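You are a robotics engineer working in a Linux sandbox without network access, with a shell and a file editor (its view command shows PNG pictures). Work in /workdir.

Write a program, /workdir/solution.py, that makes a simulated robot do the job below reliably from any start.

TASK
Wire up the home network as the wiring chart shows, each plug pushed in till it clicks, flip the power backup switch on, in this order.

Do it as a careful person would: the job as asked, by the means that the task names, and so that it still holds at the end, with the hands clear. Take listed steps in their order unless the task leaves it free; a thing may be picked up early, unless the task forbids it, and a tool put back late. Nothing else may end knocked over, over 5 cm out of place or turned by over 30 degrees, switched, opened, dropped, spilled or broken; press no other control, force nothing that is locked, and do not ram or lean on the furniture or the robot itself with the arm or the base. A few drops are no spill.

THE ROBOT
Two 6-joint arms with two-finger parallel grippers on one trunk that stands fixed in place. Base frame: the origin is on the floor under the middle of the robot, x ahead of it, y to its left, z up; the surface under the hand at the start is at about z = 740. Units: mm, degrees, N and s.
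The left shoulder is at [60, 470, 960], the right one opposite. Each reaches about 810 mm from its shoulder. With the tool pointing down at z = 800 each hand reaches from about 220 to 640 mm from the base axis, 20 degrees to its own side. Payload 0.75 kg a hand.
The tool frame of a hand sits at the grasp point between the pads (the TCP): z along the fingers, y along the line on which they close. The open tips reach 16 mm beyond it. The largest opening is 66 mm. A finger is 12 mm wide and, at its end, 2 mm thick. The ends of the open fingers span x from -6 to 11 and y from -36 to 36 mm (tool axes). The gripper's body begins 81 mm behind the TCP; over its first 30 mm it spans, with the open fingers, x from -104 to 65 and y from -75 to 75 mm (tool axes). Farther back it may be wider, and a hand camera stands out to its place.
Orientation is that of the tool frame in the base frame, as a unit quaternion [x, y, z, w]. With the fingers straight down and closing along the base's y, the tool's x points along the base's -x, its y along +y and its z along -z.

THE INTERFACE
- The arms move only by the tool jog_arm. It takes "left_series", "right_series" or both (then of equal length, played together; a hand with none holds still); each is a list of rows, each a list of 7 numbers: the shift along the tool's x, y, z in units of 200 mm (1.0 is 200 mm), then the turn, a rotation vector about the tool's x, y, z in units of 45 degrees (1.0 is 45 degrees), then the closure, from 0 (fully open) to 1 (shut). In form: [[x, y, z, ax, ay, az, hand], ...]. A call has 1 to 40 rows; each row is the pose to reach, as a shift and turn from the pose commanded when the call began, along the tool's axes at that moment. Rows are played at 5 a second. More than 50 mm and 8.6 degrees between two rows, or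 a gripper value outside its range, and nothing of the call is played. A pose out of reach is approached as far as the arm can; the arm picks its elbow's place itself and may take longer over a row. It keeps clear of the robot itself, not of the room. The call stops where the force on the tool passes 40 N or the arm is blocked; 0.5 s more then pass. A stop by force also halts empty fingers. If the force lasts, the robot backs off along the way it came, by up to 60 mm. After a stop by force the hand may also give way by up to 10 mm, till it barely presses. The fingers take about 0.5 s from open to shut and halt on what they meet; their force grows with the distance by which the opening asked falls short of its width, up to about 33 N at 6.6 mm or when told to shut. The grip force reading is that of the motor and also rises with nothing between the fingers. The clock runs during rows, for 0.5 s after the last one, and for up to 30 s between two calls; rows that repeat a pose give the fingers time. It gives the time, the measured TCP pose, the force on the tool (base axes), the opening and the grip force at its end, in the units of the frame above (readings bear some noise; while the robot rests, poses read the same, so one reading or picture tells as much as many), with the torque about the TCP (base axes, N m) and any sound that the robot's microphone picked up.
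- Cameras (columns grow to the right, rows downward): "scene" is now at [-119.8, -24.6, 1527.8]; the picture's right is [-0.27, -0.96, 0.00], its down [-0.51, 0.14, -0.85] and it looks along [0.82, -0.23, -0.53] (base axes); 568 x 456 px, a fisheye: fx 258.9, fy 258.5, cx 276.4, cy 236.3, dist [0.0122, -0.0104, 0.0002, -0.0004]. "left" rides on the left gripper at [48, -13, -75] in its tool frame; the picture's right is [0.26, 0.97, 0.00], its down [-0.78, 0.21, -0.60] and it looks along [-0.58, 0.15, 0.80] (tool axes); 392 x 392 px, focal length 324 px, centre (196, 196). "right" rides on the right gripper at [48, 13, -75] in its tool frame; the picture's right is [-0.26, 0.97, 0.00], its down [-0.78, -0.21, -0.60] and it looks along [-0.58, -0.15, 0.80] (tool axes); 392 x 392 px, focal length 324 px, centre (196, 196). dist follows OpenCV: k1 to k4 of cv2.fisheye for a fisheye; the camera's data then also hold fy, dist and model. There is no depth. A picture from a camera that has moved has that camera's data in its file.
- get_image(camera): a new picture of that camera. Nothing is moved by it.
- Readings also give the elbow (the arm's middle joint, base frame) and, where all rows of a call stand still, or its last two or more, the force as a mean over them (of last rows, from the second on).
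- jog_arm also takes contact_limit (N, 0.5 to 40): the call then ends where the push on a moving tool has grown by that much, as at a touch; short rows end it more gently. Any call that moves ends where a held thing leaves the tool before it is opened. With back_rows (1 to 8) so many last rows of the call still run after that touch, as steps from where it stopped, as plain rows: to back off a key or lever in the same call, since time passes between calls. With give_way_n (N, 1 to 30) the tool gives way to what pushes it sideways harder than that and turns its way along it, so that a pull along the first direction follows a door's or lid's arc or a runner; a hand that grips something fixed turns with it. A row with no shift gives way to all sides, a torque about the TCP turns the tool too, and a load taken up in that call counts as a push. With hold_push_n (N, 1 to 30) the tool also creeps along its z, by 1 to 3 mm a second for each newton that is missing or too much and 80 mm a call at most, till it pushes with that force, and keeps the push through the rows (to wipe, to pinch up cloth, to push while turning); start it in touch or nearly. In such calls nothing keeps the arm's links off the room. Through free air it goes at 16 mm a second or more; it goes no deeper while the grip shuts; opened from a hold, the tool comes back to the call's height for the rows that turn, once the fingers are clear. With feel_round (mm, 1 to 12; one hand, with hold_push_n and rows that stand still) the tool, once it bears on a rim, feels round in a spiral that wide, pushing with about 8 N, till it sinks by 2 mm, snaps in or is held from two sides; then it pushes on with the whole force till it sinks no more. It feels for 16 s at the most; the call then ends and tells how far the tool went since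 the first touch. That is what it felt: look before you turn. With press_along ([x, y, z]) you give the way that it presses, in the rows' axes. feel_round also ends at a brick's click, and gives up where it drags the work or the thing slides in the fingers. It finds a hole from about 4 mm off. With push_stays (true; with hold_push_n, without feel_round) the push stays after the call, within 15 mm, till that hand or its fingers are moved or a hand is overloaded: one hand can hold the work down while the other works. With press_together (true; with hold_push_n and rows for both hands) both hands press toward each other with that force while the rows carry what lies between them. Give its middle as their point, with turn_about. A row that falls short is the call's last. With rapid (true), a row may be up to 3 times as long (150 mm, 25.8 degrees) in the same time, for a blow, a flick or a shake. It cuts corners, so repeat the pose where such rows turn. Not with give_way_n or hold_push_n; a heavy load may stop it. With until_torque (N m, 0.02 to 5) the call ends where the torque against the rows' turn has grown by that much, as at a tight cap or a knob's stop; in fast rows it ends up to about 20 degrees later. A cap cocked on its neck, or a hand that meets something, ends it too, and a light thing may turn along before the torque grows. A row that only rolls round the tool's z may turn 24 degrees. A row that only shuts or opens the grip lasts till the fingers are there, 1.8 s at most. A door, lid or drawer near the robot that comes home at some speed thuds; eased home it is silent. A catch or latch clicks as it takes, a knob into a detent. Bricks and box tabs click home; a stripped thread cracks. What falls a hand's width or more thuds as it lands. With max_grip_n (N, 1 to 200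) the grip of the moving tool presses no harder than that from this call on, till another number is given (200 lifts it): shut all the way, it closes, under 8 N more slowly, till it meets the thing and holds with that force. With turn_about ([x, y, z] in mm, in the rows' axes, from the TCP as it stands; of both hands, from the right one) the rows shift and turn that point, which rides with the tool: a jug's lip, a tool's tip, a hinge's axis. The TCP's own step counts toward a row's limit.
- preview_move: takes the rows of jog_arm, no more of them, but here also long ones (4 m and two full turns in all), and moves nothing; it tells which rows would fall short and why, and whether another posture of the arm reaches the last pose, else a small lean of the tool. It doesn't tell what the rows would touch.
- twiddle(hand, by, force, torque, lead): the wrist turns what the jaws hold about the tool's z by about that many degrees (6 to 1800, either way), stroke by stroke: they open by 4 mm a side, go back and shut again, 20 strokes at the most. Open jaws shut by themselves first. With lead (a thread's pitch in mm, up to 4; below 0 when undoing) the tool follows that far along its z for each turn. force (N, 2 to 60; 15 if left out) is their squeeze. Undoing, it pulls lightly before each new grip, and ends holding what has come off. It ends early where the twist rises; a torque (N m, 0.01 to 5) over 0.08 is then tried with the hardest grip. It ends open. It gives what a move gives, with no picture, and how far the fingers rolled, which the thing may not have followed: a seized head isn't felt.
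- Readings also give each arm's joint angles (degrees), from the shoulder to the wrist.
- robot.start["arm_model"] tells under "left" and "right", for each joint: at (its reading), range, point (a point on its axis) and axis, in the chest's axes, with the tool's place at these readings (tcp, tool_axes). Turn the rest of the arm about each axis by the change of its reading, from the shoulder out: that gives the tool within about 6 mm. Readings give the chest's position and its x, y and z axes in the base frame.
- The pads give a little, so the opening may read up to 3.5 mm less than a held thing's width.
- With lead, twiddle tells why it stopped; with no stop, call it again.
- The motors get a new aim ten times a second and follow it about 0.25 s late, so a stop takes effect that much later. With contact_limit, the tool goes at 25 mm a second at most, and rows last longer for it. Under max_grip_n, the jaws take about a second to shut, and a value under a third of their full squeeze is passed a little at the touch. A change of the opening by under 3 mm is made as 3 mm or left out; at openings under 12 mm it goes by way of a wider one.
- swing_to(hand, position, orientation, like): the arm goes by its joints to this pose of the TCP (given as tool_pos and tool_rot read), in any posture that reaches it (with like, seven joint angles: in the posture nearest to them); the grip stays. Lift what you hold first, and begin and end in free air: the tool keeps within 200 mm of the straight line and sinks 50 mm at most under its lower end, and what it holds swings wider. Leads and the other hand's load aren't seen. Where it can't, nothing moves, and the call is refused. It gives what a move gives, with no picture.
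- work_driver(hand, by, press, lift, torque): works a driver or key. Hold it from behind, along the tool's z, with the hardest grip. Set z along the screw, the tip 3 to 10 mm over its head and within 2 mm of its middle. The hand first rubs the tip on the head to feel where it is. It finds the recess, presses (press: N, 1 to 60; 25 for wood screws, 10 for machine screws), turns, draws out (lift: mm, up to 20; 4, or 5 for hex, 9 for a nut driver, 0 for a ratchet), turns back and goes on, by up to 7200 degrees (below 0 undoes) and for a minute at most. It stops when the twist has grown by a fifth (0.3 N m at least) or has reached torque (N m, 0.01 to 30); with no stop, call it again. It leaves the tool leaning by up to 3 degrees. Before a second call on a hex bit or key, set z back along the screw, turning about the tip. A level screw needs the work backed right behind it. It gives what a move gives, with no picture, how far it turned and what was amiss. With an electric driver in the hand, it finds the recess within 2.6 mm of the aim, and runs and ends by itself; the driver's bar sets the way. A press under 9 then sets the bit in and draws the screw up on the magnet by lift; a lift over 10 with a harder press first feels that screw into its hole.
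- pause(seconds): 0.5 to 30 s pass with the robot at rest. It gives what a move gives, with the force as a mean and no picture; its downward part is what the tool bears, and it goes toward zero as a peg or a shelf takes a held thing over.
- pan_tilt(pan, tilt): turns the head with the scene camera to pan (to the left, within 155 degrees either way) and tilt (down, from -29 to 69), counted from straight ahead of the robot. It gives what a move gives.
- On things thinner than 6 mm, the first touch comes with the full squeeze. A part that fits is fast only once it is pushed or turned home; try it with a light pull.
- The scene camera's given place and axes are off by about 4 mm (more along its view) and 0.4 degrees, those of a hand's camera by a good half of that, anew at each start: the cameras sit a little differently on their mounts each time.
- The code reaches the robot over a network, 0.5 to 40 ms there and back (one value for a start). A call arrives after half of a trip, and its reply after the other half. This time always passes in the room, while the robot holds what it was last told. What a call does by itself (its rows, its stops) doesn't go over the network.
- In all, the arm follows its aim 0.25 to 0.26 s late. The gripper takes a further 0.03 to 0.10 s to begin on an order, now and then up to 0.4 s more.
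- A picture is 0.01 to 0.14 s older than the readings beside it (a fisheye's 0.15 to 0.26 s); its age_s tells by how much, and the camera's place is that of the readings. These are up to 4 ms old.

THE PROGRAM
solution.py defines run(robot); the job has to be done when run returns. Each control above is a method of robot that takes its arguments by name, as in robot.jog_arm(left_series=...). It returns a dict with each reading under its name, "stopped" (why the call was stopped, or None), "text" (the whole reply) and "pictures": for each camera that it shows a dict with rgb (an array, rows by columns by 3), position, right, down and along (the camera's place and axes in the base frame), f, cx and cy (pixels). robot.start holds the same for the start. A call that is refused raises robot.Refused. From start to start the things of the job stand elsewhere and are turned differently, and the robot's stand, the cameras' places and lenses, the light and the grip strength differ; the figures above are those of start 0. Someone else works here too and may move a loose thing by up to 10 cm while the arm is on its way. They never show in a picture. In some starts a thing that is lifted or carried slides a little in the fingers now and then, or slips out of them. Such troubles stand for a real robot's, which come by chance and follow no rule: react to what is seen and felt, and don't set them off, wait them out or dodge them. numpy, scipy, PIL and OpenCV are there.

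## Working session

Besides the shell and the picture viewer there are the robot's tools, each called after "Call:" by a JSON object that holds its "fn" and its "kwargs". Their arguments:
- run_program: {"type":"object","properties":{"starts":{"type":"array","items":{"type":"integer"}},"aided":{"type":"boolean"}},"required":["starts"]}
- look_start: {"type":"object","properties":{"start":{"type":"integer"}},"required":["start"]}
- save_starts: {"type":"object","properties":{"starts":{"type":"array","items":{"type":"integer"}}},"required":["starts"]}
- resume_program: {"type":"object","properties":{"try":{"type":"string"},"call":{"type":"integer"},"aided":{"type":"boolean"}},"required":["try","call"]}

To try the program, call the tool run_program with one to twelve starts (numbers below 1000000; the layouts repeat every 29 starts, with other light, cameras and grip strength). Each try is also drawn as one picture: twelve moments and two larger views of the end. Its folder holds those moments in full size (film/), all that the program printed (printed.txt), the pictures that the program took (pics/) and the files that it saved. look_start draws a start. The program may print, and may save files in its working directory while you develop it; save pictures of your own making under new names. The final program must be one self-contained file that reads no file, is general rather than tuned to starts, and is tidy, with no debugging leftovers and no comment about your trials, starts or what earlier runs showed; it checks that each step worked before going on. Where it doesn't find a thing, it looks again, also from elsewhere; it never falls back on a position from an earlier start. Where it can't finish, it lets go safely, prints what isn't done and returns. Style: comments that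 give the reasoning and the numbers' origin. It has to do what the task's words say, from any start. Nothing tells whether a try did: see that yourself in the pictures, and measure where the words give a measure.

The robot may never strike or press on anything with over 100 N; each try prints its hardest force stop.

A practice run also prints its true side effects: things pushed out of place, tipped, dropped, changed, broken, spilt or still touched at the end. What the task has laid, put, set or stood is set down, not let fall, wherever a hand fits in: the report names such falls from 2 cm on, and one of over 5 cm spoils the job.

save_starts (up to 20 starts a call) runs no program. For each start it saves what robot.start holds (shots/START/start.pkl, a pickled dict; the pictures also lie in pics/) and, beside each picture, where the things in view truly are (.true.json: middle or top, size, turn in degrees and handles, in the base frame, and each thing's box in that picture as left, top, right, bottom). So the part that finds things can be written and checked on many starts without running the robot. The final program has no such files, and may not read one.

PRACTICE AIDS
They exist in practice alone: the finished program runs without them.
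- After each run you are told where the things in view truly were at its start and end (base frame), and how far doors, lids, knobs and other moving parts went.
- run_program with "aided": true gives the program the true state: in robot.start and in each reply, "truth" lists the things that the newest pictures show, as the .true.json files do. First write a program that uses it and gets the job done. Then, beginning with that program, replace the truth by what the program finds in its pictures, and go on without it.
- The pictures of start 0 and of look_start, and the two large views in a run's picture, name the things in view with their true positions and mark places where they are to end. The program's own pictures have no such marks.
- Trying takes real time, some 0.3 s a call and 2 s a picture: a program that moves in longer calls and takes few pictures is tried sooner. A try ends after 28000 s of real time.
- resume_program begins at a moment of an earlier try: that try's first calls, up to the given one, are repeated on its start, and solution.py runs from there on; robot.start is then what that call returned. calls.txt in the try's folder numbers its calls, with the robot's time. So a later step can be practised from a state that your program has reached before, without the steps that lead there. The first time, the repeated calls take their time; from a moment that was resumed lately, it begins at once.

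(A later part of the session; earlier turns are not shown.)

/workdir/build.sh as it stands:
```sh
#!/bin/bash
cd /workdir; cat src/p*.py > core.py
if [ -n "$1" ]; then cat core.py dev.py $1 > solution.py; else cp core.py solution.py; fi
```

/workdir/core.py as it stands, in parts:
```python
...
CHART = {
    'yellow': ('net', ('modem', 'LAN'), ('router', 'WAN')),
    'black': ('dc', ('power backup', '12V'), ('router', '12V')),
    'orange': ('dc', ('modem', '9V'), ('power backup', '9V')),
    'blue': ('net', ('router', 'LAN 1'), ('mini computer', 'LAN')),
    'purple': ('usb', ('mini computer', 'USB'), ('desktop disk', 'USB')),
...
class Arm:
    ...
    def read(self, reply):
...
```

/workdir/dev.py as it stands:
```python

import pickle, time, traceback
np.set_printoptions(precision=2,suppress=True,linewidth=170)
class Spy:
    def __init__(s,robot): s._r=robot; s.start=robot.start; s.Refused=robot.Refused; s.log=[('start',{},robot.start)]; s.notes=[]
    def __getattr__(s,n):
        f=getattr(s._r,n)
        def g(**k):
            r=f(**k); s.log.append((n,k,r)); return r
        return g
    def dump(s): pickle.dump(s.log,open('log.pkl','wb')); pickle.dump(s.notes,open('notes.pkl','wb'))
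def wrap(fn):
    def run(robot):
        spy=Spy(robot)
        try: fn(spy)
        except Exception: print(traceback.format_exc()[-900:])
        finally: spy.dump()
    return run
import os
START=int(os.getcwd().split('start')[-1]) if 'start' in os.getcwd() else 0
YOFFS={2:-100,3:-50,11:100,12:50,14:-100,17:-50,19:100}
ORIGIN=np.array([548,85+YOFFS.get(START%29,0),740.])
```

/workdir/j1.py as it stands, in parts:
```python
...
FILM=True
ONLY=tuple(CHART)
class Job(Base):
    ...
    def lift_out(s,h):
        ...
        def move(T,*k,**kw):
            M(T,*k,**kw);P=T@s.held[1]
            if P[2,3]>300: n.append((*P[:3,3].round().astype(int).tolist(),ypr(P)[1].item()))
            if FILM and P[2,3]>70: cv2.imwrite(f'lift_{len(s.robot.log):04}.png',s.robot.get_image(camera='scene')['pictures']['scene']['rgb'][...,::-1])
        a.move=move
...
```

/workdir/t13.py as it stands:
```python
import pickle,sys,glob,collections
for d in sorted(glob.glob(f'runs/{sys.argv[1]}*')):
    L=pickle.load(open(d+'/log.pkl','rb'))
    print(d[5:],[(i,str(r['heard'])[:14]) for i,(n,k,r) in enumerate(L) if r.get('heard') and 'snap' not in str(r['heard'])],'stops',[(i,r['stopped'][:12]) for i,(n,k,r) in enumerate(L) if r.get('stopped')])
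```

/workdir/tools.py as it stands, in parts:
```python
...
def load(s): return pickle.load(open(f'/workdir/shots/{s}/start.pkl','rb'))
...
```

Call:
{"fn": "run_program", "kwargs": {"starts": [18,11,9,14,3,16], "aided": true}}

```text
start 18: the program ran to its end; ended at 1335 s after 895 calls; force stops 0; side effects: none; picture: runs/028_start18/film.png
truly, at the start (base frame, mm): yellow network lead middle [369.0, 235.0, 743.0]; yellow network plug middle [502.0, 213.0, 746.0], turned -113.0 degrees; yellow network plug middle [478.0, 155.0, 746.0], turned -113.0 degrees; orange power lead middle [390.0, 8.0, 744.0]; orange power plug middle [439.0, 86.0, 746.0], turned -53.0 degrees; orange power plug middle [491.0, 41.0, 746.0], turned -60.0 degrees; black power lead middle [373.0, 345.0, 743.0]; black power plug middle [446.0, 412.0, 746.0], turned -66.0 degrees; black power plug middle [472.0, 356.0, 746.0], turned -66.0 degrees; blue network lead middle [339.0, -147.0, 743.0]; blue network plug middle [450.0, -140.0, 746.0], turned -103.0 degrees; blue network plug middle [436.0, -201.0, 746.0], turned -103.0 degrees; purple usb lead middle [356.0, -255.0, 743.0]; purple usb plug middle [465.0, -256.0, 745.0], turned -107.0 degrees; purple usb plug middle [446.0, -316.0, 745.0], turned -107.0 degrees; green audio lead middle [326.0, -4.0, 743.0]
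truly, at the end (base frame, mm): yellow network lead middle [428.0, 246.0, 756.0]; orange power lead middle [454.0, 321.0, 769.0]; orange power plug middle [534.0, 270.0, 780.0], turned -91.0 degrees; black power lead middle [455.0, 177.0, 767.0]; blue network lead middle [433.0, 9.0, 761.0]; purple usb lead middle [434.0, -152.0, 761.0]; green audio lead middle [481.0, -259.0, 764.0]; green audio plug middle [536.0, -307.0, 780.0], turned -91.0 degrees; power backup switch middle [606.0, 245.0, 811.0], turned to 11.0 degrees (shut -11.0, open 11.0); memory module middle [400.0, -615.0, 769.0], turned -90.0 degrees; blue tape gun middle [412.0, 614.0, 769.0], turned 10.0 degrees; memory module middle [444.0, -615.0, 769.0], turned -90.0 degrees; network card middle [484.0, -612.0, 778.0], turned -90.0 degrees; graphics card middle [540.0, -614.0, 782.0], turned -90.0 degrees; slotted foam holder middle [518.0, -615.0, 754.0], turned -90.0 degrees; disk drive middle [588.0, -615.0, 786.0], turned -90.0 degrees
truly, parts that move: power backup switch turns from -11 (shut) to 11 (open) degrees: -11 at the start, -11 to 11 on the way, 11 at the end
All leads are plugged in and the switch is on.

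start 11: the program ran to its end; ended at 1396 s after 942 calls; force stops 0; side effects: none; picture: runs/028_start11/film.png
truly, at the start (base frame, mm): yellow network lead middle [316.0, 356.0, 743.0]; yellow network plug middle [451.0, 356.0, 746.0], turned -101.0 degrees; yellow network plug middle [437.0, 296.0, 746.0], turned -104.0 degrees; orange power lead middle [328.0, 133.0, 747.0]; orange power plug middle [355.0, 235.0, 746.0], turned -32.0 degrees; orange power plug middle [427.0, 169.0, 746.0], turned -53.0 degrees; black power lead middle [428.0, 418.0, 743.0]; black power plug middle [500.0, 486.0, 746.0], turned -65.0 degrees; black power plug middle [527.0, 430.0, 746.0], turned -65.0 degrees; blue network lead middle [333.0, -9.0, 743.0]; blue network plug middle [444.0, -4.0, 746.0], turned -104.0 degrees; blue network plug middle [429.0, -65.0, 746.0], turned -104.0 degrees; purple usb lead middle [412.0, -163.0, 743.0]; purple usb plug middle [519.0, -144.0, 745.0], turned -97.0 degrees; purple usb plug middle [512.0, -206.0, 745.0], turned -97.0 degrees; green audio lead middle [327.0, 136.0, 743.0]
truly, at the end (base frame, mm): yellow network lead middle [427.0, 348.0, 758.0]; orange power lead middle [446.0, 405.0, 769.0]; orange power plug middle [533.0, 370.0, 780.0], turned -90.0 degrees; black power lead middle [452.0, 271.0, 767.0]; blue network lead middle [430.0, 114.0, 772.0]; purple usb lead middle [434.0, -52.0, 761.0]; green audio lead middle [428.0, -122.0, 762.0]; power backup switch middle [606.0, 345.0, 811.0], turned to 11.0 degrees (shut -11.0, open 11.0); memory module middle [400.0, -515.0, 769.0], turned -90.0 degrees; memory module middle [444.0, -515.0, 769.0], turned -90.0 degrees; network card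 middle [484.0, -512.0, 778.0], turned -90.0 degrees; graphics card middle [540.0, -514.0, 782.0], turned -90.0 degrees; slotted foam holder middle [518.0, -515.0, 754.0], turned -90.0 degrees; disk drive middle [588.0, -515.0, 786.0], turned -90.0 degrees; disk drive middle [634.0, -515.0, 786.0], turned -90.0 degrees; blue tape gun middle [412.0, 714.0, 769.0], turned 10.0 degrees
truly, parts that move: power backup switch turns from -11 (shut) to 11 (open) degrees: -11 at the start, -11 to 11 on the way, 11 at the end
All leads are plugged in and the switch is on.

start 9: the program ran to its end; ended at 2255 s after 1307 calls; force stops 0; side effects: none; picture: runs/028_start9/film.png
truly, at the start (base frame, mm): yellow network lead middle [306.0, 147.0, 743.0]; yellow network plug middle [420.0, 219.0, 746.0], turned -71.0 degrees; yellow network plug middle [440.0, 160.0, 746.0], turned -71.0 degrees; orange power lead middle [406.0, 29.0, 743.0]; orange power plug middle [474.0, 100.0, 746.0], turned -62.0 degrees; orange power plug middle [503.0, 46.0, 746.0], turned -62.0 degrees; black power lead middle [433.0, 486.0, 743.0]; blue network lead middle [324.0, -141.0, 743.0]; blue network plug middle [434.0, -138.0, 746.0], turned -105.0 degrees; blue network plug middle [418.0, -198.0, 746.0], turned -106.0 degrees; purple usb lead middle [377.0, -228.0, 743.0]; green audio lead middle [388.0, -100.0, 746.0]; green audio plug middle [474.0, -21.0, 745.0], turned -56.0 degrees; green audio plug middle [509.0, -72.0, 745.0], turned -56.0 degrees; power backup switch middle [606.0, 245.0, 811.0], turned to -11.0 degrees (shut -11.0, open 11.0)
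truly, at the end (base frame, mm): yellow network lead middle [426.0, 249.0, 758.0]; yellow network plug middle [535.0, 389.0, 779.0], turned -89.0 degrees; orange power lead middle [446.0, 306.0, 769.0]; orange power plug middle [534.0, 270.0, 780.0], turned -90.0 degrees; orange power plug middle [534.0, 341.0, 780.0], turned -24.0 degrees; black power lead middle [374.0, 202.0, 754.0]; blue network lead middle [433.0, 8.0, 761.0]; purple usb lead middle [434.0, -152.0, 760.0]; green audio lead middle [444.0, -217.0, 769.0]; memory module middle [400.0, -615.0, 769.0], turned -90.0 degrees; memory module middle [444.0, -615.0, 769.0], turned -90.0 degrees; blue tape gun middle [412.0, 614.0, 769.0], turned 10.0 degrees; network card middle [484.0, -612.0, 778.0], turned -90.0 degrees; graphics card middle [540.0, -614.0, 782.0], turned -90.0 degrees; slotted foam holder middle [518.0, -615.0, 754.0], turned -90.0 degrees; disk drive middle [588.0, -615.0, 786.0], turned -90.0 degrees
truly, parts that move: power backup switch turns from -11 (shut) to 11 (open) degrees: -11 at the start, -11 to -11 on the way, -11 at the end
Not done: black lead to router 12V, power backup switch

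start 14: the program ran to its end; ended at 1280 s after 886 calls; force stops 0; side effects: none; picture: runs/028_start14/film.png
truly, at the start (base frame, mm): yellow network lead middle [366.0, 152.0, 743.0]; yellow network plug middle [501.0, 181.0, 746.0], turned -97.0 degrees; yellow network plug middle [492.0, 119.0, 746.0], turned -97.0 degrees; orange power lead middle [436.0, 98.0, 749.0]; orange power plug middle [498.0, 24.0, 746.0], turned -124.0 degrees; black power lead middle [294.0, 212.0, 743.0]; black power plug middle [377.0, 265.0, 746.0], turned -76.0 degrees; black power plug middle [393.0, 205.0, 746.0], turned -76.0 degrees; blue network lead middle [329.0, -226.0, 743.0]; blue network plug middle [436.0, -253.0, 746.0], turned -120.0 degrees; blue network plug middle [405.0, -306.0, 746.0], turned -120.0 degrees; purple usb lead middle [364.0, -437.0, 743.0]; green audio lead middle [268.0, -41.0, 743.0]; green audio plug middle [379.0, 8.0, 745.0], turned -81.0 degrees; green audio plug middle [388.0, -54.0, 745.0], turned -81.0 degrees; power backup switch middle [606.0, 145.0, 811.0], turned to -11.0 degrees (shut -11.0, open 11.0)
truly, at the end (base frame, mm): yellow network lead middle [426.0, 145.0, 759.0]; orange power lead middle [442.0, 202.0, 769.0]; orange power plug middle [534.0, 170.0, 779.0], turned -90.0 degrees; black power lead middle [441.0, 86.0, 765.0]; blue network lead middle [433.0, -92.0, 761.0]; purple usb lead middle [434.0, -253.0, 761.0]; purple usb plug middle [534.0, -315.0, 780.0], turned -90.0 degrees; green audio lead middle [427.0, -320.0, 761.0]; green audio plug middle [536.0, -407.0, 780.0], turned -90.0 degrees; power backup switch middle [606.0, 145.0, 811.0], turned to 10.9 degrees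 (shut -11.0, open 11.0); blue tape gun middle [412.0, 514.0, 769.0], turned 10.0 degrees; memory module middle [400.0, -715.0, 769.0], turned -90.0 degrees; memory module middle [444.0, -715.0, 769.0], turned -90.0 degrees; network card middle [484.0, -712.0, 778.0], turned -90.0 degrees; graphics card middle [540.0, -714.0, 782.0], turned -90.0 degrees; slotted foam holder middle [518.0, -715.0, 754.0], turned -90.0 degrees
truly, parts that move: power backup switch turns from -11 (shut) to 11 (open) degrees: -11 at the start, -11 to 10.9 on the way, 10.9 at the end; brown carton back bottom flap turns from 90 (shut) to 0 (open) degrees: 0 at the start, 0 to 0 on the way, 0 at the end; brown carton back wall turns from 90 (shut) to 0 (open) degrees: 178 at the start, 178 to 178 on the way, 178 at the end
All leads are plugged in and the switch is on.

start 3: the program ran to its end; ended at 1805 s after 1120 calls; force stops 0; side effects: none; picture: runs/028_start3/film.png
truly, at the start (base frame, mm): yellow network lead middle [316.0, 170.0, 743.0]; yellow network plug middle [448.0, 197.0, 746.0], turned -92.0 degrees; yellow network plug middle [447.0, 135.0, 746.0], turned -92.0 degrees; orange power lead middle [416.0, -25.0, 743.0]; orange power plug middle [477.0, 52.0, 746.0], turned -56.0 degrees; orange power plug middle [511.0, 1.0, 746.0], turned -56.0 degrees; black power lead middle [385.0, 285.0, 743.0]; black power plug middle [480.0, 313.0, 746.0], turned -92.0 degrees; black power plug middle [478.0, 251.0, 746.0], turned -92.0 degrees; blue network lead middle [413.0, -236.0, 744.0]; blue network plug middle [510.0, -222.0, 746.0], turned -111.0 degrees; blue network plug middle [520.0, -291.0, 746.0], turned -103.0 degrees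; purple usb lead middle [265.0, -336.0, 743.0]; purple usb plug middle [367.0, -300.0, 745.0], turned -87.0 degrees; purple usb plug middle [370.0, -362.0, 745.0], turned -87.0 degrees; green audio lead middle [385.0, -176.0, 744.0]
truly, at the end (base frame, mm): yellow network lead middle [428.0, 198.0, 757.0]; yellow network plug middle [535.0, 57.0, 780.0], turned -90.0 degrees; orange power lead middle [446.0, 256.0, 770.0]; black power lead middle [454.0, 123.0, 770.0]; black power plug middle [534.0, 101.0, 780.0], turned -89.0 degrees; black power plug middle [534.0, 170.0, 780.0], turned -90.0 degrees; blue network lead middle [433.0, -45.0, 762.0]; blue network plug middle [535.0, 13.0, 780.0], turned -89.0 degrees; purple usb lead middle [434.0, -203.0, 761.0]; green audio lead middle [333.0, -226.0, 753.0]; blue tape gun middle [412.0, 564.0, 769.0], turned 10.0 degrees; memory module middle [400.0, -665.0, 769.0], turned -90.0 degrees; memory module middle [444.0, -665.0, 769.0], turned -90.0 degrees; network card middle [484.0, -662.0, 778.0], turned -90.0 degrees; graphics card middle [540.0, -664.0, 782.0], turned -90.0 degrees; slotted foam holder middle [518.0, -665.0, 754.0], turned -90.0 degrees
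truly, parts that move: power backup switch turns from -11 (shut) to 11 (open) degrees: -11 at the start, -11 to -11 on the way, -11 at the end
Not done: green lead to desk speaker IN, power backup switch

start 16: the program ran to its end; ended at 1276 s after 874 calls; force stops 0; side effects: none; picture: runs/028_start16/film.png
truly, at the start (base frame, mm): yellow network lead middle [349.0, 262.0, 744.0]; yellow network plug middle [475.0, 287.0, 746.0], turned -95.0 degrees; yellow network plug middle [484.0, 229.0, 746.0], turned -93.0 degrees; orange power lead middle [435.0, 53.0, 743.0]; orange power plug middle [499.0, 34.0, 746.0], turned -92.0 degrees; orange power plug middle [497.0, -28.0, 746.0], turned -92.0 degrees; black power lead middle [361.0, 337.0, 744.0]; black power plug middle [434.0, 406.0, 746.0], turned -64.0 degrees; black power plug middle [458.0, 349.0, 746.0], turned -64.0 degrees; blue network lead middle [271.0, -195.0, 744.0]; blue network plug middle [359.0, -121.0, 746.0], turned -60.0 degrees; blue network plug middle [359.0, -157.0, 747.0], turned -46.0 degrees; purple usb lead middle [311.0, -254.0, 744.0]; purple usb plug middle [420.0, -238.0, 745.0], turned -95.0 degrees; purple usb plug middle [408.0, -290.0, 745.0], turned -93.0 degrees; green audio lead middle [298.0, 37.0, 743.0]
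truly, at the end (base frame, mm): yellow network lead middle [426.0, 248.0, 760.0]; orange power lead middle [504.0, 341.0, 779.0]; orange power plug middle [534.0, 270.0, 780.0], turned -90.0 degrees; black power lead middle [441.0, 186.0, 769.0]; blue network lead middle [436.0, -14.0, 766.0]; purple usb lead middle [439.0, -127.0, 768.0]; green audio lead middle [432.0, -227.0, 772.0]; green audio plug middle [536.0, -307.0, 780.0], turned 90.0 degrees; power backup switch middle [606.0, 245.0, 811.0], turned to 11.0 degrees (shut -11.0, open 11.0); memory module middle [400.0, -615.0, 769.0], turned -90.0 degrees; blue tape gun middle [412.0, 614.0, 769.0], turned 10.0 degrees; memory module middle [444.0, -615.0, 769.0], turned -90.0 degrees; network card middle [484.0, -612.0, 778.0], turned -90.0 degrees; graphics card middle [540.0, -614.0, 782.0], turned -90.0 degrees; slotted foam holder middle [518.0, -615.0, 754.0], turned -90.0 degrees; disk drive middle [588.0, -615.0, 786.0], turned -90.0 degrees
truly, parts that move: power backup switch turns from -11 (shut) to 11 (open) degrees: -11 at the start, -11 to 11 on the way, 11 at the end
All leads are plugged in and the switch is on.
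```

```bash
cd /workdir && python tr.py 028 -a | cut -c1-230 | grep -v "^   \[[0-9]*\] \(yellow\|blue\|purple\).* H$"; python t13.py 028
```

```text
028_start3 [1119] H 11 m 0 b 1
   [48] SWEEP 0 n=12
   [189] black [-69 216] yaw -2 x0.1 left p22 135 room [14 14] cov 0 end 1 [-2 1 6] lay LIFT (-160, 216, 380, 0) (-220, 5, 380, -40) [-220 5] b H
   [267] SWEEP black 0 n=9
   [275] black [-333 163] yaw 160 x0.0 left p43 66 room [14 14] cov 0 end 2 [161 -3 5] H
   [329] orange [-71 17] yaw 34 x0.0 left p22 185 room [0 14] cov 7 end 1 [34 1 -1] lay LIFT (-160, 17, 380, -20) (-220, 315, 380, 0) [-220 315] H
   [393] orange [-229 245] yaw 129 x0.0 left p0 None room [14 14] cov 0 end 2 [129 2 20] H
   [658] green [-56 -119] yaw -13 x0.0 right p22 -219 room [14 1] cov 0 end 1 [-13 -1 -7] lay LIFT (-160, -119, 430, -20) (-220, -349, 430, 0) [-220 -349] H
   [726] SWEEP green 0 n=0
   [768] SWEEP green -40 n=0
   [809] SWEEP green 40 n=0
   [854] SWEEP green 0 n=0
   [896] SWEEP green -40 n=0
   [937] SWEEP green 40 n=0
   [980] SWEEP green 0 n=0
   [1024] SWEEP green -40 n=0
   [1065] SWEEP green 40 n=0
   [1119] CHECK ye0.3/0.99 or0.4/1.00 or0.4/0.94 bl1.2/0.90 bl1.9/0.85 ye0.2/0.94 bl1.8/0.92 bl0.3/0.94 pu1.0/0.94 gr1.2/0.96 pu0.3/0.96 11
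028_start9 [1306] H 11 m 1 b 3
   [48] SWEEP 0 n=12
   [186] black [-49 325] yaw -31 x0.2 left p22 135 room [14 6] cov 0 end 1 [-31 2 3] lay LIFT (-160, 325, 380, 0) (-220, 5, 380, 0) [-220 5] b b b b H
   [311] SWEEP black 0 n=8
   [355] SWEEP black -40 n=8
   [405] SWEEP black 40 n=8
   [453] SWEEP black 0 n=8
   [499] SWEEP black -40 n=8
   [550] SWEEP black 40 n=8
   [600] SWEEP black 0 n=8
   [647] SWEEP black -40 n=8
   [697] SWEEP black 40 n=8
   [748] orange [-74 16] yaw 29 x0.0 left p22 185 room [8 14] cov 0 end 1 [29 1 1] lay LIFT (-160, 15, 380, 0) (-220, 315, 380, 0) [-220 315] H
   [810] orange [-230 248] yaw 128 x0.0 left p14 256 room [14 14] cov 0 end 2 [129 1 21] b H
   [899] DRAG purple from call 872 right off [(-233, -276, 66), (-247, -270, 66), (-251, -359, 96)] -> [(-87, -313, 1), (-68, -380, 7)]
   [902] blue [-116 -224] yaw -16 x0.0 right p26 None room [3 14] cov 0 end 1 [-16 2 -5] lay [-130 -96] 8
   [1151] green [-75 -95] yaw 16 x0.0 right p22 -219 room [14 14] cov 0 end 1 [16 -4 3] lay LIFT (-160, -96, 430, -40) (-220, -349, 430, 0) [-220 -349] m H
   [1236] green [-213 -366] yaw -129 x0.0 right p10 None room [14 14] cov 0 end 2 [-129 4 7] H
   [1306] CHECK gr-0.2/0.90 pu-0.0/0.97 gr1.4/0.98 pu2.2/0.92 bl1.9/0.92 bl1.4/0.97 ye-0.1/0.98 bl-0.1/0.83 or0.7/0.96 or0.8/0.97 ye0.1/0.98 11
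028_start11 [941] H 12 m 1 b 0
   [48] SWEEP 0 n=12
   [187] black [-21 245] yaw 25 x0.9 left p22 135 room [14 14] cov 0 end 1 [25 1 0] lay LIFT (-160, 245, 380, 0) (-220, 5, 380, 0) [-220 5] H
   [246] SWEEP black 0 n=9
   [272] DRAG TUG black from call 251 [-325 188] [[-276, 158], [-223, 125]] -> [(-264, 164, 134)]
   [276] black [-265 162] yaw 136 x0.0 left p14 None room [14 14] cov 0 end 2 [135 1 4] H
   [330] orange [-196 51] yaw 61 x0.0 left p22 185 room [14 14] cov 0 end 1 [61 2 -1] lay LIFT (-197, 50, 380, 0) (-220, 315, 380, 0) [-220 315] H
   [393] orange [-229 244] yaw 128 x0.0 left p22 256 room [14 14] cov 0 end 2 [129 1 17] m m H
   [596] purple [-28 -329] yaw -6 x0.0 right p26 None room [14 14] cov 0 end 1 [-6 0 0] lay [-130 -176] 23
   [741] green [-103 -53] yaw -16 x0.0 left p26 None room [14 14] cov 0 end 1 [-16 3 1] lay LIFT (-160, -53, 430, 0) (-220, -89, 430, 0) [-220 -89] lay [-170 -312] -50
   [786] green [-283 -42] yaw 106 x0.0 right p42 -219 room [14 14] cov 0 end 1 [106 -2 -2] lay LIFT (-230, -242, 430, 0) (-220, -349, 430, 0) [-220 -349] H
   [849] green [-271 -381] yaw -104 x0.0 right p22 -392.5 room [14 14] cov 0 end 2 [-104 2 -3] H
   [923] CHECK gr1.2/0.95 pu0.9/0.94 gr3.4/0.89 pu0.9/0.94 bl1.9/0.89 bl0.3/0.96 ye0.7/0.93 bl0.2/0.82 bl0.0/0.81 or0.4/0.98 or0.8/1.00 ye0.1/0.99 12
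   [925] SWITCH False 
   [941] SWITCH True click
028_start14 [885] H 12 m 1 b 0
   [48] SWEEP 0 n=12
   [105] DRAG orange from call 75 left off [(-162, 110, -77), (-322, 186, -79), (-329, 95, -40)] -> [(-201, 74, -11), (-191, 130, -13)]
   [222] black [-170 281] yaw 13 x0.6 left p22 135 room [14 14] cov 0 end 1 [13 1 4] lay LIFT (-171, 281, 380, 0) (-220, 5, 380, -40) [-220 5] H
   [285] black [-286 8] yaw -134 x0.0 left p34 None room [3 2] cov 0 end 2 [-133 3 3] lay [-110 -32] -70
   [319] black [-109 -32] yaw -66 x0.0 left p34 66 room [14 14] cov 0 end 2 [-65 0 4] H
   [371] orange [-201 75] yaw -11 x0.0 left p22 185 room [14 14] cov 0 end 1 [-11 2 3] lay LIFT (-201, 75, 380, 0) (-220, 315, 380, 0) [-220 315] H
   [432] orange [-240 311] yaw 110 x0.0 left p22 256 room [14 14] cov 0 end 2 [110 1 2] H
   [707] green [-172 22] yaw 8 x0.0 right p22 -219 room [14 14] cov 0 end 1 [8 2 -2] lay LIFT (-173, 22, 430, -40) (-220, -349, 430, 0) [-220 -349] m H
   [792] green [-265 -379] yaw -100 x0.0 right p22 -392.5 room [14 14] cov 0 end 2 [-100 0 1] H
   [868] CHECK gr-0.1/0.91 pu-0.2/0.96 gr-0.2/0.95 pu0.1/0.97 bl0.8/0.96 bl0.3/0.98 ye-1.9/0.97 bl2.4/0.93 bl2.2/0.93 or0.3/0.90 or0.4/0.97 ye-0.1/0.96 12
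   [870] SWITCH False 
   [885] SWITCH True click
028_start16 [873] H 12 m 1 b 0
   [48] SWEEP 0 n=12
   [190] black [-112 300] yaw 37 x0.6 left p22 135 room [14 9] cov 0 end 1 [37 1 6] lay LIFT (-160, 300, 380, 0) (-220, 5, 380, 0) [-220 5] H
   [250] black [-258 9] yaw -102 x0.0 left p22 66 room [0 0] cov 3 end 2 [-103 -3 6] H
   [302] orange [-49 -51] yaw -2 x0.0 left p22 185 room [14 14] cov 0 end 1 [-2 -1 1] lay LIFT (-160, -51, 380, -20) (-220, 315, 380, 0) [-220 315] H
   [362] orange [-265 254] yaw -140 x0.0 left p22 256 room [14 14] cov 0 end 2 [-140 1 0] H
   [473] blue [-62 -93] yaw 19 x0.0 right p26 None room [14 14] cov 0 end 2 [19 0 -1] lay [-140 0] 61
   [637] DRAG TUG purple from call 616 [-175 -280] [[-186, -225], [-199, -163]] -> [(-192, -239, -91)]
   [691] green [-145 -103] yaw -14 x0.0 right p22 -219 room [1 1] cov 5 end 1 [-14 2 -2] lay LIFT (-160, -103, 430, -40) (-220, -349, 430, 0) [-220 -349] H
   [756] green [-282 -403] yaw -105 x0.0 right p22 -392.5 room [14 14] cov 0 end 2 [-107 15 -4] m H
   [858] CHECK gr0.2/0.95 pu0.3/0.97 gr1.2/0.99 pu1.0/0.97 bl1.2/0.94 bl1.4/0.95 ye-0.0/0.98 bl1.2/0.81 bl0.4/0.83 or0.7/0.95 or-2.1/0.97 or-2.4/0.96 or-1.7/0.94 ye0.6/0.95 12
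   [860] SWITCH False 
   [873] SWITCH True click
028_start18 [894] H 12 m 1 b 1
   [48] SWEEP 0 n=12
   [188] black [-75 271] yaw 24 x0.3 left p22 135 room [10 14] cov 0 end 1 [24 0 3] lay LIFT (-160, 271, 380, 0) (-220, 5, 380, 0) [-220 5] b H
   [267] SWEEP black 0 n=9
   [275] black [-329 187] yaw 153 x0.0 left p34 66 room [14 14] cov 0 end 2 [152 -2 5] H
   [329] orange [-109 2] yaw 37 x0.0 left p22 185 room [14 14] cov 0 end 1 [37 1 1] lay LIFT (-160, 2, 380, 0) (-220, 315, 380, 0) [-220 315] H
   [397] orange [-313 135] yaw -144 x0.0 left p22 256 room [14 14] cov 0 end 2 [-144 -1 0] H
   [450] blue [-100 -226] yaw -13 x0.0 right p26 None room [14 14] cov 0 end 1 [-13 1 -3] lay [-130 -88] 16
   [718] green [-135 -170] yaw -31 x0.0 right p22 -219 room [14 11] cov 0 end 1 [-32 6 -3] lay LIFT (-160, -169, 430, -20) (-220, -349, 430, 0) [-220 -349] H
   [790] SWEEP green 0 n=1
   [798] SWEEP green -40 n=1
   [808] green [-337 -281] yaw 154 x0.0 right p39 -392.5 room [14 14] cov 0 end 2 [153 -2 -1] H
   [876] CHECK gr0.3/0.96 pu0.4/0.98 gr1.0/0.98 pu0.7/0.95 bl0.4/0.96 bl1.2/0.97 ye0.2/0.99 bl1.3/0.80 bl0.3/0.85 or0.7/0.95 or0.8/0.97 ye0.6/0.99 12
   [878] SWITCH False 
   [894] SWITCH True click
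028_start11 [(937, 'click')] stops []
028_start14 [(881, 'click')] stops []
028_start16 [(869, 'click')] stops []
028_start18 [(890, 'click')] stops []
028_start3 [] stops []
028_start9 [] stops []
```

```bash
cd /workdir && ls runs/028_start9/lift* runs/028_start3/lift* && python - <<'EOF'
import cv2,glob,numpy as np
rows=[]
for run,sel in (('028_start9',slice(0,4)),('028_start3',slice(-4,None))):
    fs=sorted(glob.glob(f'runs/{run}/lift_*.png'))[sel]
    rows.append(np.hstack([cv2.resize(cv2.imread(f)[90:420,110:470],None,fx=1.3,fy=1.3,interpolation=cv2.INTER_CUBIC) for f in fs]))
cv2.imwrite('v/a.png',np.vstack(rows))
EOF
```

```text
runs/028_start3/lift_0208.png
runs/028_start3/lift_0210.png
runs/028_start3/lift_0212.png
runs/028_start3/lift_0350.png
runs/028_start3/lift_0352.png
runs/028_start3/lift_0354.png
runs/028_start3/lift_0678.png
runs/028_start3/lift_0680.png
runs/028_start3/lift_0682.png
runs/028_start9/lift_0205.png
runs/028_start9/lift_0207.png
runs/028_start9/lift_0209.png
runs/028_start9/lift_0767.png
runs/028_start9/lift_0769.png
runs/028_start9/lift_0771.png
runs/028_start9/lift_1171.png
runs/028_start9/lift_1173.png
runs/028_start9/lift_1175.png
```

View /workdir/v/a.png

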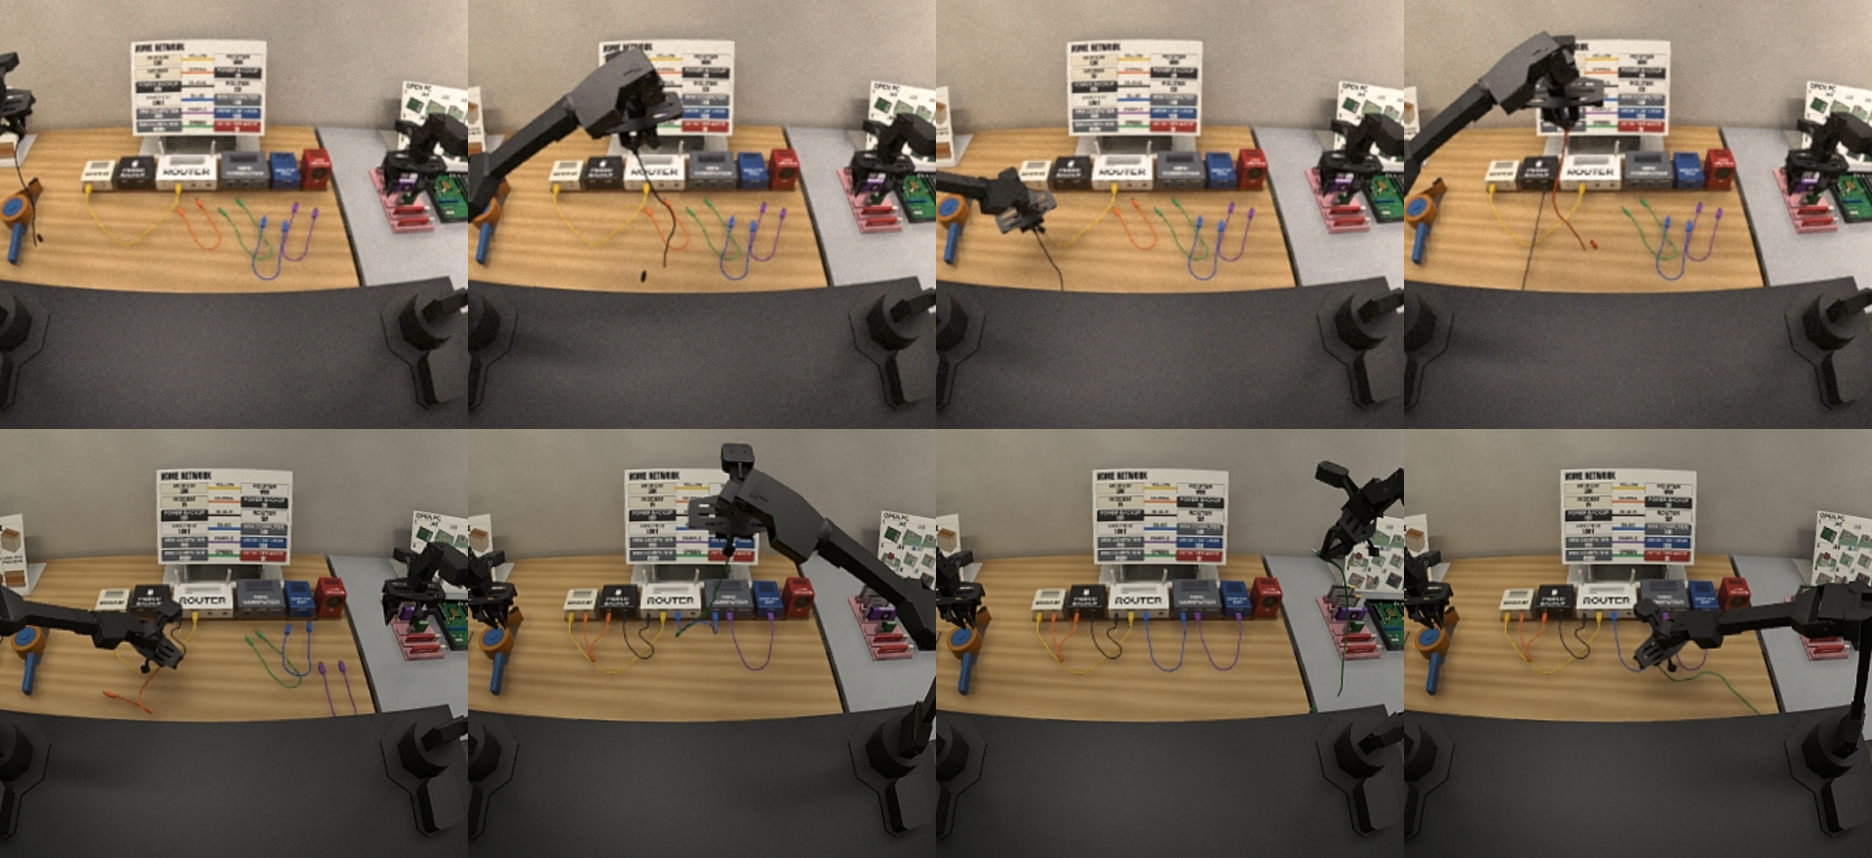

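```bash
cd /workdir && cat > t33.py <<'EOF'
import pickle,sys,glob,numpy as np
YOFFS={2:-100,3:-50,11:100,12:50,14:-100,19:100}
for d in sorted(glob.glob(f'runs/{sys.argv[1]}_start*')):
    S=int(d.split('start')[-1]);O=np.array([548,85+YOFFS.get(S%29,0),740.])
    log=pickle.load(open(d+'/log.pkl','rb'));print(d)
    for i,(n,k,r) in enumerate(log):
        if n=='get_image' and k['camera']=='scene' and i>20:
            T=[t for t in r.get('truth',[]) if t['name'].split()[0] in('black','orange','green') and t['name'].endswith('plug') and (t['centre'][2]>790 or t['centre'][0]<330)]
            print('  ',i,round(r.get('time',0),1),[(t['name'][:2],*(t['centre']-O).round().astype(int).tolist()) for t in T])
EOF
python t33.py 028
```

```text
runs/028_start11
   206 0 [('bl', -199, 236, 92), ('bl', -166, 244, 378)]
   208 0 [('bl', -281, -28, 88), ('bl', -221, 6, 374)]
   210 0 [('bl', -378, 57, -7), ('bl', -183, 228, 73)]
   349 0 [('or', -201, 51, 379)]
   351 0 [('or', -223, 319, 376), ('or', -284, 396, 96)]
   353 0 [('or', -182, 90, 69)]
   761 0 [('gr', -160, -52, 429), ('gr', -320, -21, 70)]
   763 0 [('gr', -221, -93, 429), ('gr', -281, -44, 55)]
   765 0 [('gr', -180, -313, 68), ('gr', -280, -39, 6)]
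   803 0 [('gr', -235, -243, 435)]
   805 0 [('gr', -221, -350, 436)]
   807 0 [('gr', -186, -123, 62)]
runs/028_start14
   241 0 [('bl', -177, 280, 377), ('bl', -285, 248, 95)]
   243 0 [('bl', -224, 6, 378), ('bl', -288, -41, 65)]
   245 0 [('bl', -182, 228, 74), ('bl', -297, 8, 11)]
   391 0 [('or', -317, 102, 104), ('or', -203, 79, 379)]
   393 0 [('or', -287, 393, 101), ('or', -221, 313, 382)]
   395 0 [('or', -245, 306, 8), ('or', -187, 87, 68)]
   727 0 [('gr', -175, 22, 435)]
   729 0 [('gr', -218, -353, 423), ('gr', -274, -366, 53)]
   731 0 [('gr', -178, -116, 72), ('gr', -268, -377, 5)]
runs/028_start16
   209 0 [('bl', -212, 254, 112), ('bl', -167, 301, 385)]
   211 0 [('bl', -296, -38, 91), ('bl', -219, 1, 372)]
   213 0 [('bl', -264, 15, 8), ('bl', -187, 231, 73)]
   322 0 [('or', -160, -51, 380), ('or', -218, -23, 110)]
   324 0 [('or', -222, 317, 382), ('or', -251, 414, 131)]
   326 0 [('or', -185, 92, 72), ('or', -299, 293, 6)]
   711 0 [('gr', -165, -103, 434)]
   713 0 [('gr', -294, -401, 63), ('gr', -215, -351, 431)]
   715 0 [('gr', -286, -401, 7), ('gr', -181, -122, 67)]
runs/028_start18
   207 0 [('bl', -130, 239, 88), ('bl', -168, 272, 381)]
   209 0 [('bl', -252, 6, 87), ('bl', -221, 3, 380)]
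   211 0 [('bl', -366, 160, -125), ('bl', -184, 228, 73)]
   348 0 [('or', -164, 0, 383), ('or', -244, -29, 101)]
   350 0 [('or', -223, 320, 382), ('or', -274, 392, 99)]
   352 0 [('or', -188, 87, 68), ('or', -365, 156, -123)]
   737 0 [('gr', -160, -172, 433)]
   739 0 [('gr', -217, -347, 431)]
   741 0 [('gr', -186, -125, 62)]
runs/028_start3
   208 0 [('bl', -213, 232, 94), ('bl', -165, 217, 382)]
   210 0 [('bl', -310, 5, 61), ('bl', -221, 1, 374)]
   212 0 [('bl', -341, 176, -130), ('bl', -184, 232, 75)]
   350 0 [('or', -166, 18, 383), ('or', -255, -19, 90)]
   352 0 [('or', -221, 320, 382), ('or', -304, 400, 106)]
   354 0 [('or', -187, 89, 66), ('or', -260, 243, 6)]
   678 0 [('gr', -164, -119, 432), ('gr', -93, -23, 59)]
   680 0 [('gr', -221, -351, 434), ('gr', -343, -497, 83)]
   682 0 [('gr', -185, -120, 66), ('gr', -354, -424, 5)]
runs/028_start9
   205 0 [('bl', -286, 359, 105), ('bl', -166, 325, 381)]
   207 0 [('bl', -315, -44, 86), ('bl', -220, 2, 372)]
   209 0 [('bl', -381, 159, -124), ('bl', -185, 226, 75)]
   767 0 [('or', -164, 13, 380), ('or', -284, -13, 107)]
   769 0 [('or', -226, 319, 385), ('or', -324, 364, 110)]
   771 0 [('or', -186, 90, 67), ('or', -262, 251, 6)]
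   1171 0 [('gr', -162, -97, 432), ('gr', -285, -84, 47)]
   1173 0 [('gr', -218, -352, 431), ('gr', -308, -456, 78)]
   1175 0 [('gr', -184, -123, 64), ('gr', -274, -399, 6)]
```

```bash
cd /workdir && python - <<'EOF'
s=open('j1.py').read()
s=s.replace("ONLY=tuple(CHART)","ONLY=('black','orange')")
s=s.replace("""            if FILM and P[2,3]>70:""","""            if P[2,3]>300 and len(n)==2:
                for i in range(24):
                    s.robot.get_image(camera='scene');s.robot.pause(seconds=.5 if i<12 else .75)
            if FILM and P[2,3]>70:""")
open('j3.py','w').write(s)
EOF
./build.sh j3.py
```

```text
(no output)
```

Call:
{"fn": "run_program", "kwargs": {"starts": [9,18], "aided": true}}

```text
start 9: the program ran to its end; ended at 578 s after 434 calls; force stops 0; side effects: none; picture: runs/029_start9/film.png
truly, at the start (base frame, mm): yellow network lead middle [306.0, 147.0, 743.0]; yellow network plug middle [420.0, 219.0, 746.0], turned -71.0 degrees; yellow network plug middle [440.0, 160.0, 746.0], turned -71.0 degrees; orange power lead middle [406.0, 29.0, 743.0]; orange power plug middle [474.0, 100.0, 746.0], turned -62.0 degrees; orange power plug middle [503.0, 46.0, 746.0], turned -62.0 degrees; black power lead middle [433.0, 486.0, 743.0]; blue network lead middle [324.0, -141.0, 743.0]; blue network plug middle [434.0, -138.0, 746.0], turned -105.0 degrees; blue network plug middle [418.0, -198.0, 746.0], turned -106.0 degrees; purple usb lead middle [377.0, -228.0, 743.0]; green audio lead middle [388.0, -100.0, 746.0]; green audio plug middle [474.0, -21.0, 745.0], turned -56.0 degrees; green audio plug middle [509.0, -72.0, 745.0], turned -56.0 degrees; power backup switch middle [606.0, 245.0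, 811.0], turned to -11.0 degrees (shut -11.0, open 11.0)
truly, at the end (base frame, mm): yellow network lead middle [306.0, 147.0, 743.0]; yellow network plug middle [420.0, 219.0, 746.0], turned -71.0 degrees; yellow network plug middle [440.0, 160.0, 746.0], turned -71.0 degrees; orange power lead middle [446.0, 306.0, 769.0]; orange power plug middle [534.0, 270.0, 780.0], turned -90.0 degrees; black power lead middle [441.0, 185.0, 762.0]; black power plug middle [533.0, 220.0, 779.0], turned -90.0 degrees; black power plug middle [534.0, 151.0, 779.0], turned -90.0 degrees; blue network lead middle [324.0, -141.0, 743.0]; purple usb lead middle [377.0, -228.0, 743.0]; green audio lead middle [388.0, -100.0, 746.0]; power backup switch middle [606.0, 245.0, 811.0], turned to -11.0 degrees (shut -11.0, open 11.0); memory module middle [400.0, -615.0, 769.0], turned -90.0 degrees; memory module middle [444.0, -615.0, 769.0], turned -90.0 degrees; blue tape gun middle [412.0, 614.0, 769.0], turned 10.0 degrees; network card middle [484.0, -612.0, 778.0], turned -90.0 degrees
truly, parts that move: power backup switch turns from -11 (shut) to 11 (open) degrees: -11 at the start, -11 to -11 on the way, -11 at the end
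Not done: yellow lead to modem LAN, yellow lead to router WAN, blue lead to router LAN 1, blue lead to mini computer LAN, purple lead to mini computer USB, purple lead to desktop disk USB, green lead to mini computer AUDIO, green lead to desk speaker IN, power backup switch

start 18: the program ran to its end; ended at 695 s after 488 calls; force stops 0; side effects: none; picture: runs/029_start18/film.png
truly, at the start (base frame, mm): yellow network lead middle [369.0, 235.0, 743.0]; yellow network plug middle [502.0, 213.0, 746.0], turned -113.0 degrees; yellow network plug middle [478.0, 155.0, 746.0], turned -113.0 degrees; orange power lead middle [390.0, 8.0, 744.0]; orange power plug middle [439.0, 86.0, 746.0], turned -53.0 degrees; orange power plug middle [491.0, 41.0, 746.0], turned -60.0 degrees; black power lead middle [373.0, 345.0, 743.0]; black power plug middle [446.0, 412.0, 746.0], turned -66.0 degrees; black power plug middle [472.0, 356.0, 746.0], turned -66.0 degrees; blue network lead middle [339.0, -147.0, 743.0]; blue network plug middle [450.0, -140.0, 746.0], turned -103.0 degrees; blue network plug middle [436.0, -201.0, 746.0], turned -103.0 degrees; purple usb lead middle [356.0, -255.0, 743.0]; purple usb plug middle [465.0, -256.0, 745.0], turned -107.0 degrees; purple usb plug middle [446.0, -316.0, 745.0], turned -107.0 degrees; green audio lead middle [326.0, -4.0, 743.0]
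truly, at the end (base frame, mm): yellow network lead middle [369.0, 235.0, 743.0]; yellow network plug middle [502.0, 213.0, 746.0], turned -113.0 degrees; yellow network plug middle [478.0, 155.0, 746.0], turned -113.0 degrees; orange power lead middle [446.0, 306.0, 769.0]; orange power plug middle [534.0, 270.0, 780.0], turned -90.0 degrees; black power lead middle [445.0, 186.0, 770.0]; black power plug middle [533.0, 151.0, 780.0], turned -75.0 degrees; black power plug middle [534.0, 220.0, 780.0], turned -90.0 degrees; blue network lead middle [339.0, -147.0, 743.0]; purple usb lead middle [356.0, -255.0, 743.0]; purple usb plug middle [465.0, -256.0, 745.0], turned -107.0 degrees; purple usb plug middle [446.0, -316.0, 745.0], turned -107.0 degrees; green audio lead middle [315.0, 9.0, 743.0]; power backup switch middle [606.0, 245.0, 811.0], turned to -11.0 degrees (shut -11.0, open 11.0); memory module middle [400.0, -615.0, 769.0], turned -90.0 degrees; memory module middle [444.0, -615.0, 769.0], turned -90.0 degrees
truly, parts that move: power backup switch turns from -11 (shut) to 11 (open) degrees: -11 at the start, -11 to -11 on the way, -11 at the end
black plug: the fingers closed to 14.6 mm on the plug
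black plug: the fingers closed to 14.6 mm on the plug
Not done: yellow lead to modem LAN, yellow lead to router WAN, blue lead to router LAN 1, blue lead to mini computer LAN, purple lead to mini computer USB, purple lead to desktop disk USB, green lead to mini computer AUDIO, green lead to desk speaker IN, power backup switch
```

```bash
cd /workdir && python t33.py 029 | cut -c1-90 | awk '{printf "%s | ", $0; if (NR%2==0) print ""}'
```

```text
runs/029_start18 |    97 0 [('bl', -274, 299, 102), ('bl', -161, 269, 379)] | 
   99 0 [('bl', -315, 0, 96), ('bl', -218, 4, 377)] |    101 0 [('bl', -292, -21, 91), ('bl', -218, 3, 377)] | 
   103 0 [('bl', -281, -27, 90), ('bl', -218, 3, 377)] |    105 0 [('bl', -294, -11, 92), ('bl', -218, 3, 377)] | 
   107 0 [('bl', -302, -12, 93), ('bl', -218, 3, 377)] |    109 0 [('bl', -299, -13, 92), ('bl', -218, 3, 377)] | 
   111 0 [('bl', -299, -13, 92), ('bl', -218, 3, 377)] |    113 0 [('bl', -299, -13, 92), ('bl', -218, 3, 377)] | 
   115 0 [('bl', -299, -13, 92), ('bl', -218, 3, 377)] |    117 0 [('bl', -298, -15, 92), ('bl', -218, 3, 377)] | 
   119 0 [('bl', -298, -15, 92), ('bl', -218, 3, 377)] |    121 0 [('bl', -298, -15, 92), ('bl', -218, 2, 377)] | 
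   123 0 [('bl', -298, -15, 92), ('bl', -218, 2, 377)] |    125 0 [('bl', -298, -14, 92), ('bl', -218, 2, 377)] | 
   127 0 [('bl', -298, -14, 92), ('bl', -218, 2, 377)] |    129 0 [('bl', -298, -14, 92), ('bl', -218, 2, 377)] | 
   131 0 [('bl', -298, -14, 92), ('bl', -218, 2, 377)] |    133 0 [('bl', -299, -15, 92), ('bl', -218, 2, 377)] | 
   135 0 [('bl', -299, -15, 92), ('bl', -218, 2, 377)] |    137 0 [('bl', -299, -15, 92), ('bl', -218, 2, 377)] | 
   139 0 [('bl', -299, -15, 92), ('bl', -218, 2, 377)] |    141 0 [('bl', -299, -15, 92), ('bl', -218, 2, 376)] | 
   143 0 [('bl', -299, -15, 92), ('bl', -218, 2, 376)] |    145 0 [('bl', -299, -15, 92), ('bl', -218, 2, 376)] | 
   147 0 [('bl', -299, -15, 92), ('bl', -218, 2, 376)] |    149 0 [('bl', -272, 88, 6), ('bl', -180, 229, 75)] | 
   342 0 [('or', -165, 1, 384), ('or', -284, -29, 109)] |    344 0 [('or', -219, 318, 385), ('or', -303, 394, 107)] | 
   346 0 [('or', -220, 318, 385), ('or', -344, 382, 119)] |    348 0 [('or', -220, 318, 385), ('or', -336, 360, 115)] | 
   350 0 [('or', -220, 318, 385), ('or', -289, 349, 103)] |    352 0 [('or', -220, 318, 385), ('or', -246, 351, 102)] | 
   354 0 [('or', -220, 318, 385), ('or', -246, 357, 101)] |    356 0 [('or', -221, 318, 385), ('or', -286, 361, 102)] | 
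   358 0 [('or', -221, 318, 385), ('or', -320, 363, 109)] |    360 0 [('or', -221, 318, 384), ('or', -322, 369, 110)] | 
   362 0 [('or', -221, 318, 384), ('or', -292, 372, 103)] |    364 0 [('or', -221, 318, 384), ('or', -263, 363, 101)] | 
   366 0 [('or', -221, 318, 384), ('or', -264, 348, 101)] |    368 0 [('or', -221, 318, 384), ('or', -287, 346, 103)] | 
   370 0 [('or', -221, 319, 384), ('or', -281, 344, 103)] |    372 0 [('or', -221, 319, 384), ('or', -277, 343, 103)] | 
   374 0 [('or', -221, 319, 384), ('or', -275, 343, 103)] |    376 0 [('or', -221, 319, 384), ('or', -275, 344, 103)] | 
   378 0 [('or', -222, 319, 384), ('or', -277, 347, 103)] |    380 0 [('or', -222, 319, 385), ('or', -286, 357, 103)] | 
   382 0 [('or', -222, 319, 385), ('or', -288, 360, 103)] |    384 0 [('or', -222, 319, 385), ('or', -288, 360, 103)] | 
   386 0 [('or', -222, 319, 385), ('or', -288, 360, 103)] |    388 0 [('or', -222, 319, 385), ('or', -288, 360, 103)] | 
   390 0 [('or', -222, 319, 385), ('or', -289, 361, 103)] |    392 0 [('or', -222, 319, 385), ('or', -289, 361, 103)] | 
   394 0 [('or', -184, 89, 66), ('or', -243, 239, 6)] | runs/029_start9 | 
   97 0 [('bl', -283, 356, 103), ('bl', -166, 324, 380)] |    99 0 [('bl', -274, 285, 97), ('bl', -218, 194, 377)] | 
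   101 0 [('bl', -253, 263, 94), ('bl', -218, 193, 377)] |    103 0 [('bl', -254, 239, 92), ('bl', -218, 193, 377)] | 
   105 0 [('bl', -268, 246, 92), ('bl', -218, 193, 378)] |    107 0 [('bl', -273, 273, 96), ('bl', -218, 193, 378)] | 
   109 0 [('bl', -268, 279, 97), ('bl', -218, 193, 378)] |    111 0 [('bl', -262, 258, 93), ('bl', -218, 193, 378)] | 
   113 0 [('bl', -263, 254, 93), ('bl', -218, 193, 378)] |    115 0 [('bl', -264, 259, 94), ('bl', -218, 193, 378)] | 
   117 0 [('bl', -264, 259, 94), ('bl', -218, 192, 378)] |    119 0 [('bl', -264, 259, 94), ('bl', -218, 192, 378)] | 
   121 0 [('bl', -264, 258, 94), ('bl', -218, 192, 378)] |    123 0 [('bl', -264, 261, 94), ('bl', -218, 192, 379)] | 
   125 0 [('bl', -264, 261, 94), ('bl', -218, 192, 379)] |    127 0 [('bl', -264, 261, 94), ('bl', -218, 192, 379)] | 
   129 0 [('bl', -264, 261, 94), ('bl', -218, 192, 379)] |    131 0 [('bl', -264, 260, 94), ('bl', -218, 192, 379)] | 
   133 0 [('bl', -264, 260, 94), ('bl', -218, 192, 379)] |    135 0 [('bl', -264, 260, 94), ('bl', -218, 192, 379)] | 
   137 0 [('bl', -264, 260, 94), ('bl', -218, 192, 379)] |    139 0 [('bl', -264, 260, 94), ('bl', -217, 192, 379)] | 
   141 0 [('bl', -264, 260, 94), ('bl', -217, 192, 379)] |    143 0 [('bl', -264, 260, 94), ('bl', -217, 192, 378)] | 
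   145 0 [('bl', -264, 260, 94), ('bl', -217, 192, 378)] |    147 0 [('bl', -264, 260, 94), ('bl', -217, 192, 378)] | 
   149 0 [('bl', -232, 184, 7), ('bl', -183, -30, 74)] |    259 0 [('or', -163, 15, 384), ('or', -278, -9, 114)] | 
   261 0 [('or', -223, 318, 383), ('or', -316, 375, 107)] |    263 0 [('or', -223, 319, 383), ('or', -305, 353, 104)] | 
   265 0 [('or', -223, 319, 383), ('or', -276, 354, 100)] |    267 0 [('or', -223, 319, 383), ('or', -269, 366, 99)] | 
   269 0 [('or', -224, 319, 383), ('or', -295, 365, 102)] |    271 0 [('or', -224, 319, 382), ('or', -292, 364, 101)] | 
   273 0 [('or', -224, 319, 382), ('or', -292, 364, 101)] |    275 0 [('or', -224, 319, 382), ('or', -292, 364, 101)] | 
   277 0 [('or', -224, 319, 382), ('or', -292, 364, 101)] |    279 0 [('or', -224, 319, 382), ('or', -292, 364, 101)] | 
   281 0 [('or', -224, 319, 382), ('or', -292, 364, 101)] |    283 0 [('or', -224, 319, 382), ('or', -292, 365, 101)] | 
   285 0 [('or', -224, 319, 382), ('or', -292, 365, 101)] |    287 0 [('or', -225, 319, 382), ('or', -292, 365, 101)] | 
   289 0 [('or', -225, 319, 382), ('or', -293, 365, 101)] |    291 0 [('or', -225, 319, 383), ('or', -293, 365, 101)] | 
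   293 0 [('or', -225, 319, 383), ('or', -293, 365, 101)] |    295 0 [('or', -225, 319, 383), ('or', -293, 365, 101)] | 
   297 0 [('or', -225, 319, 383), ('or', -293, 365, 101)] |    299 0 [('or', -225, 319, 383), ('or', -293, 365, 101)] | 
   301 0 [('or', -225, 319, 383), ('or', -293, 365, 101)] |    303 0 [('or', -225, 319, 383), ('or', -293, 365, 101)] | 
   305 0 [('or', -225, 319, 383), ('or', -293, 365, 101)] |    307 0 [('or', -225, 319, 383), ('or', -293, 365, 101)] | 
   309 0 [('or', -225, 319, 383), ('or', -293, 365, 101)] |    311 0 [('or', -187, 92, 65), ('or', -278, 253, 6)] | 
```

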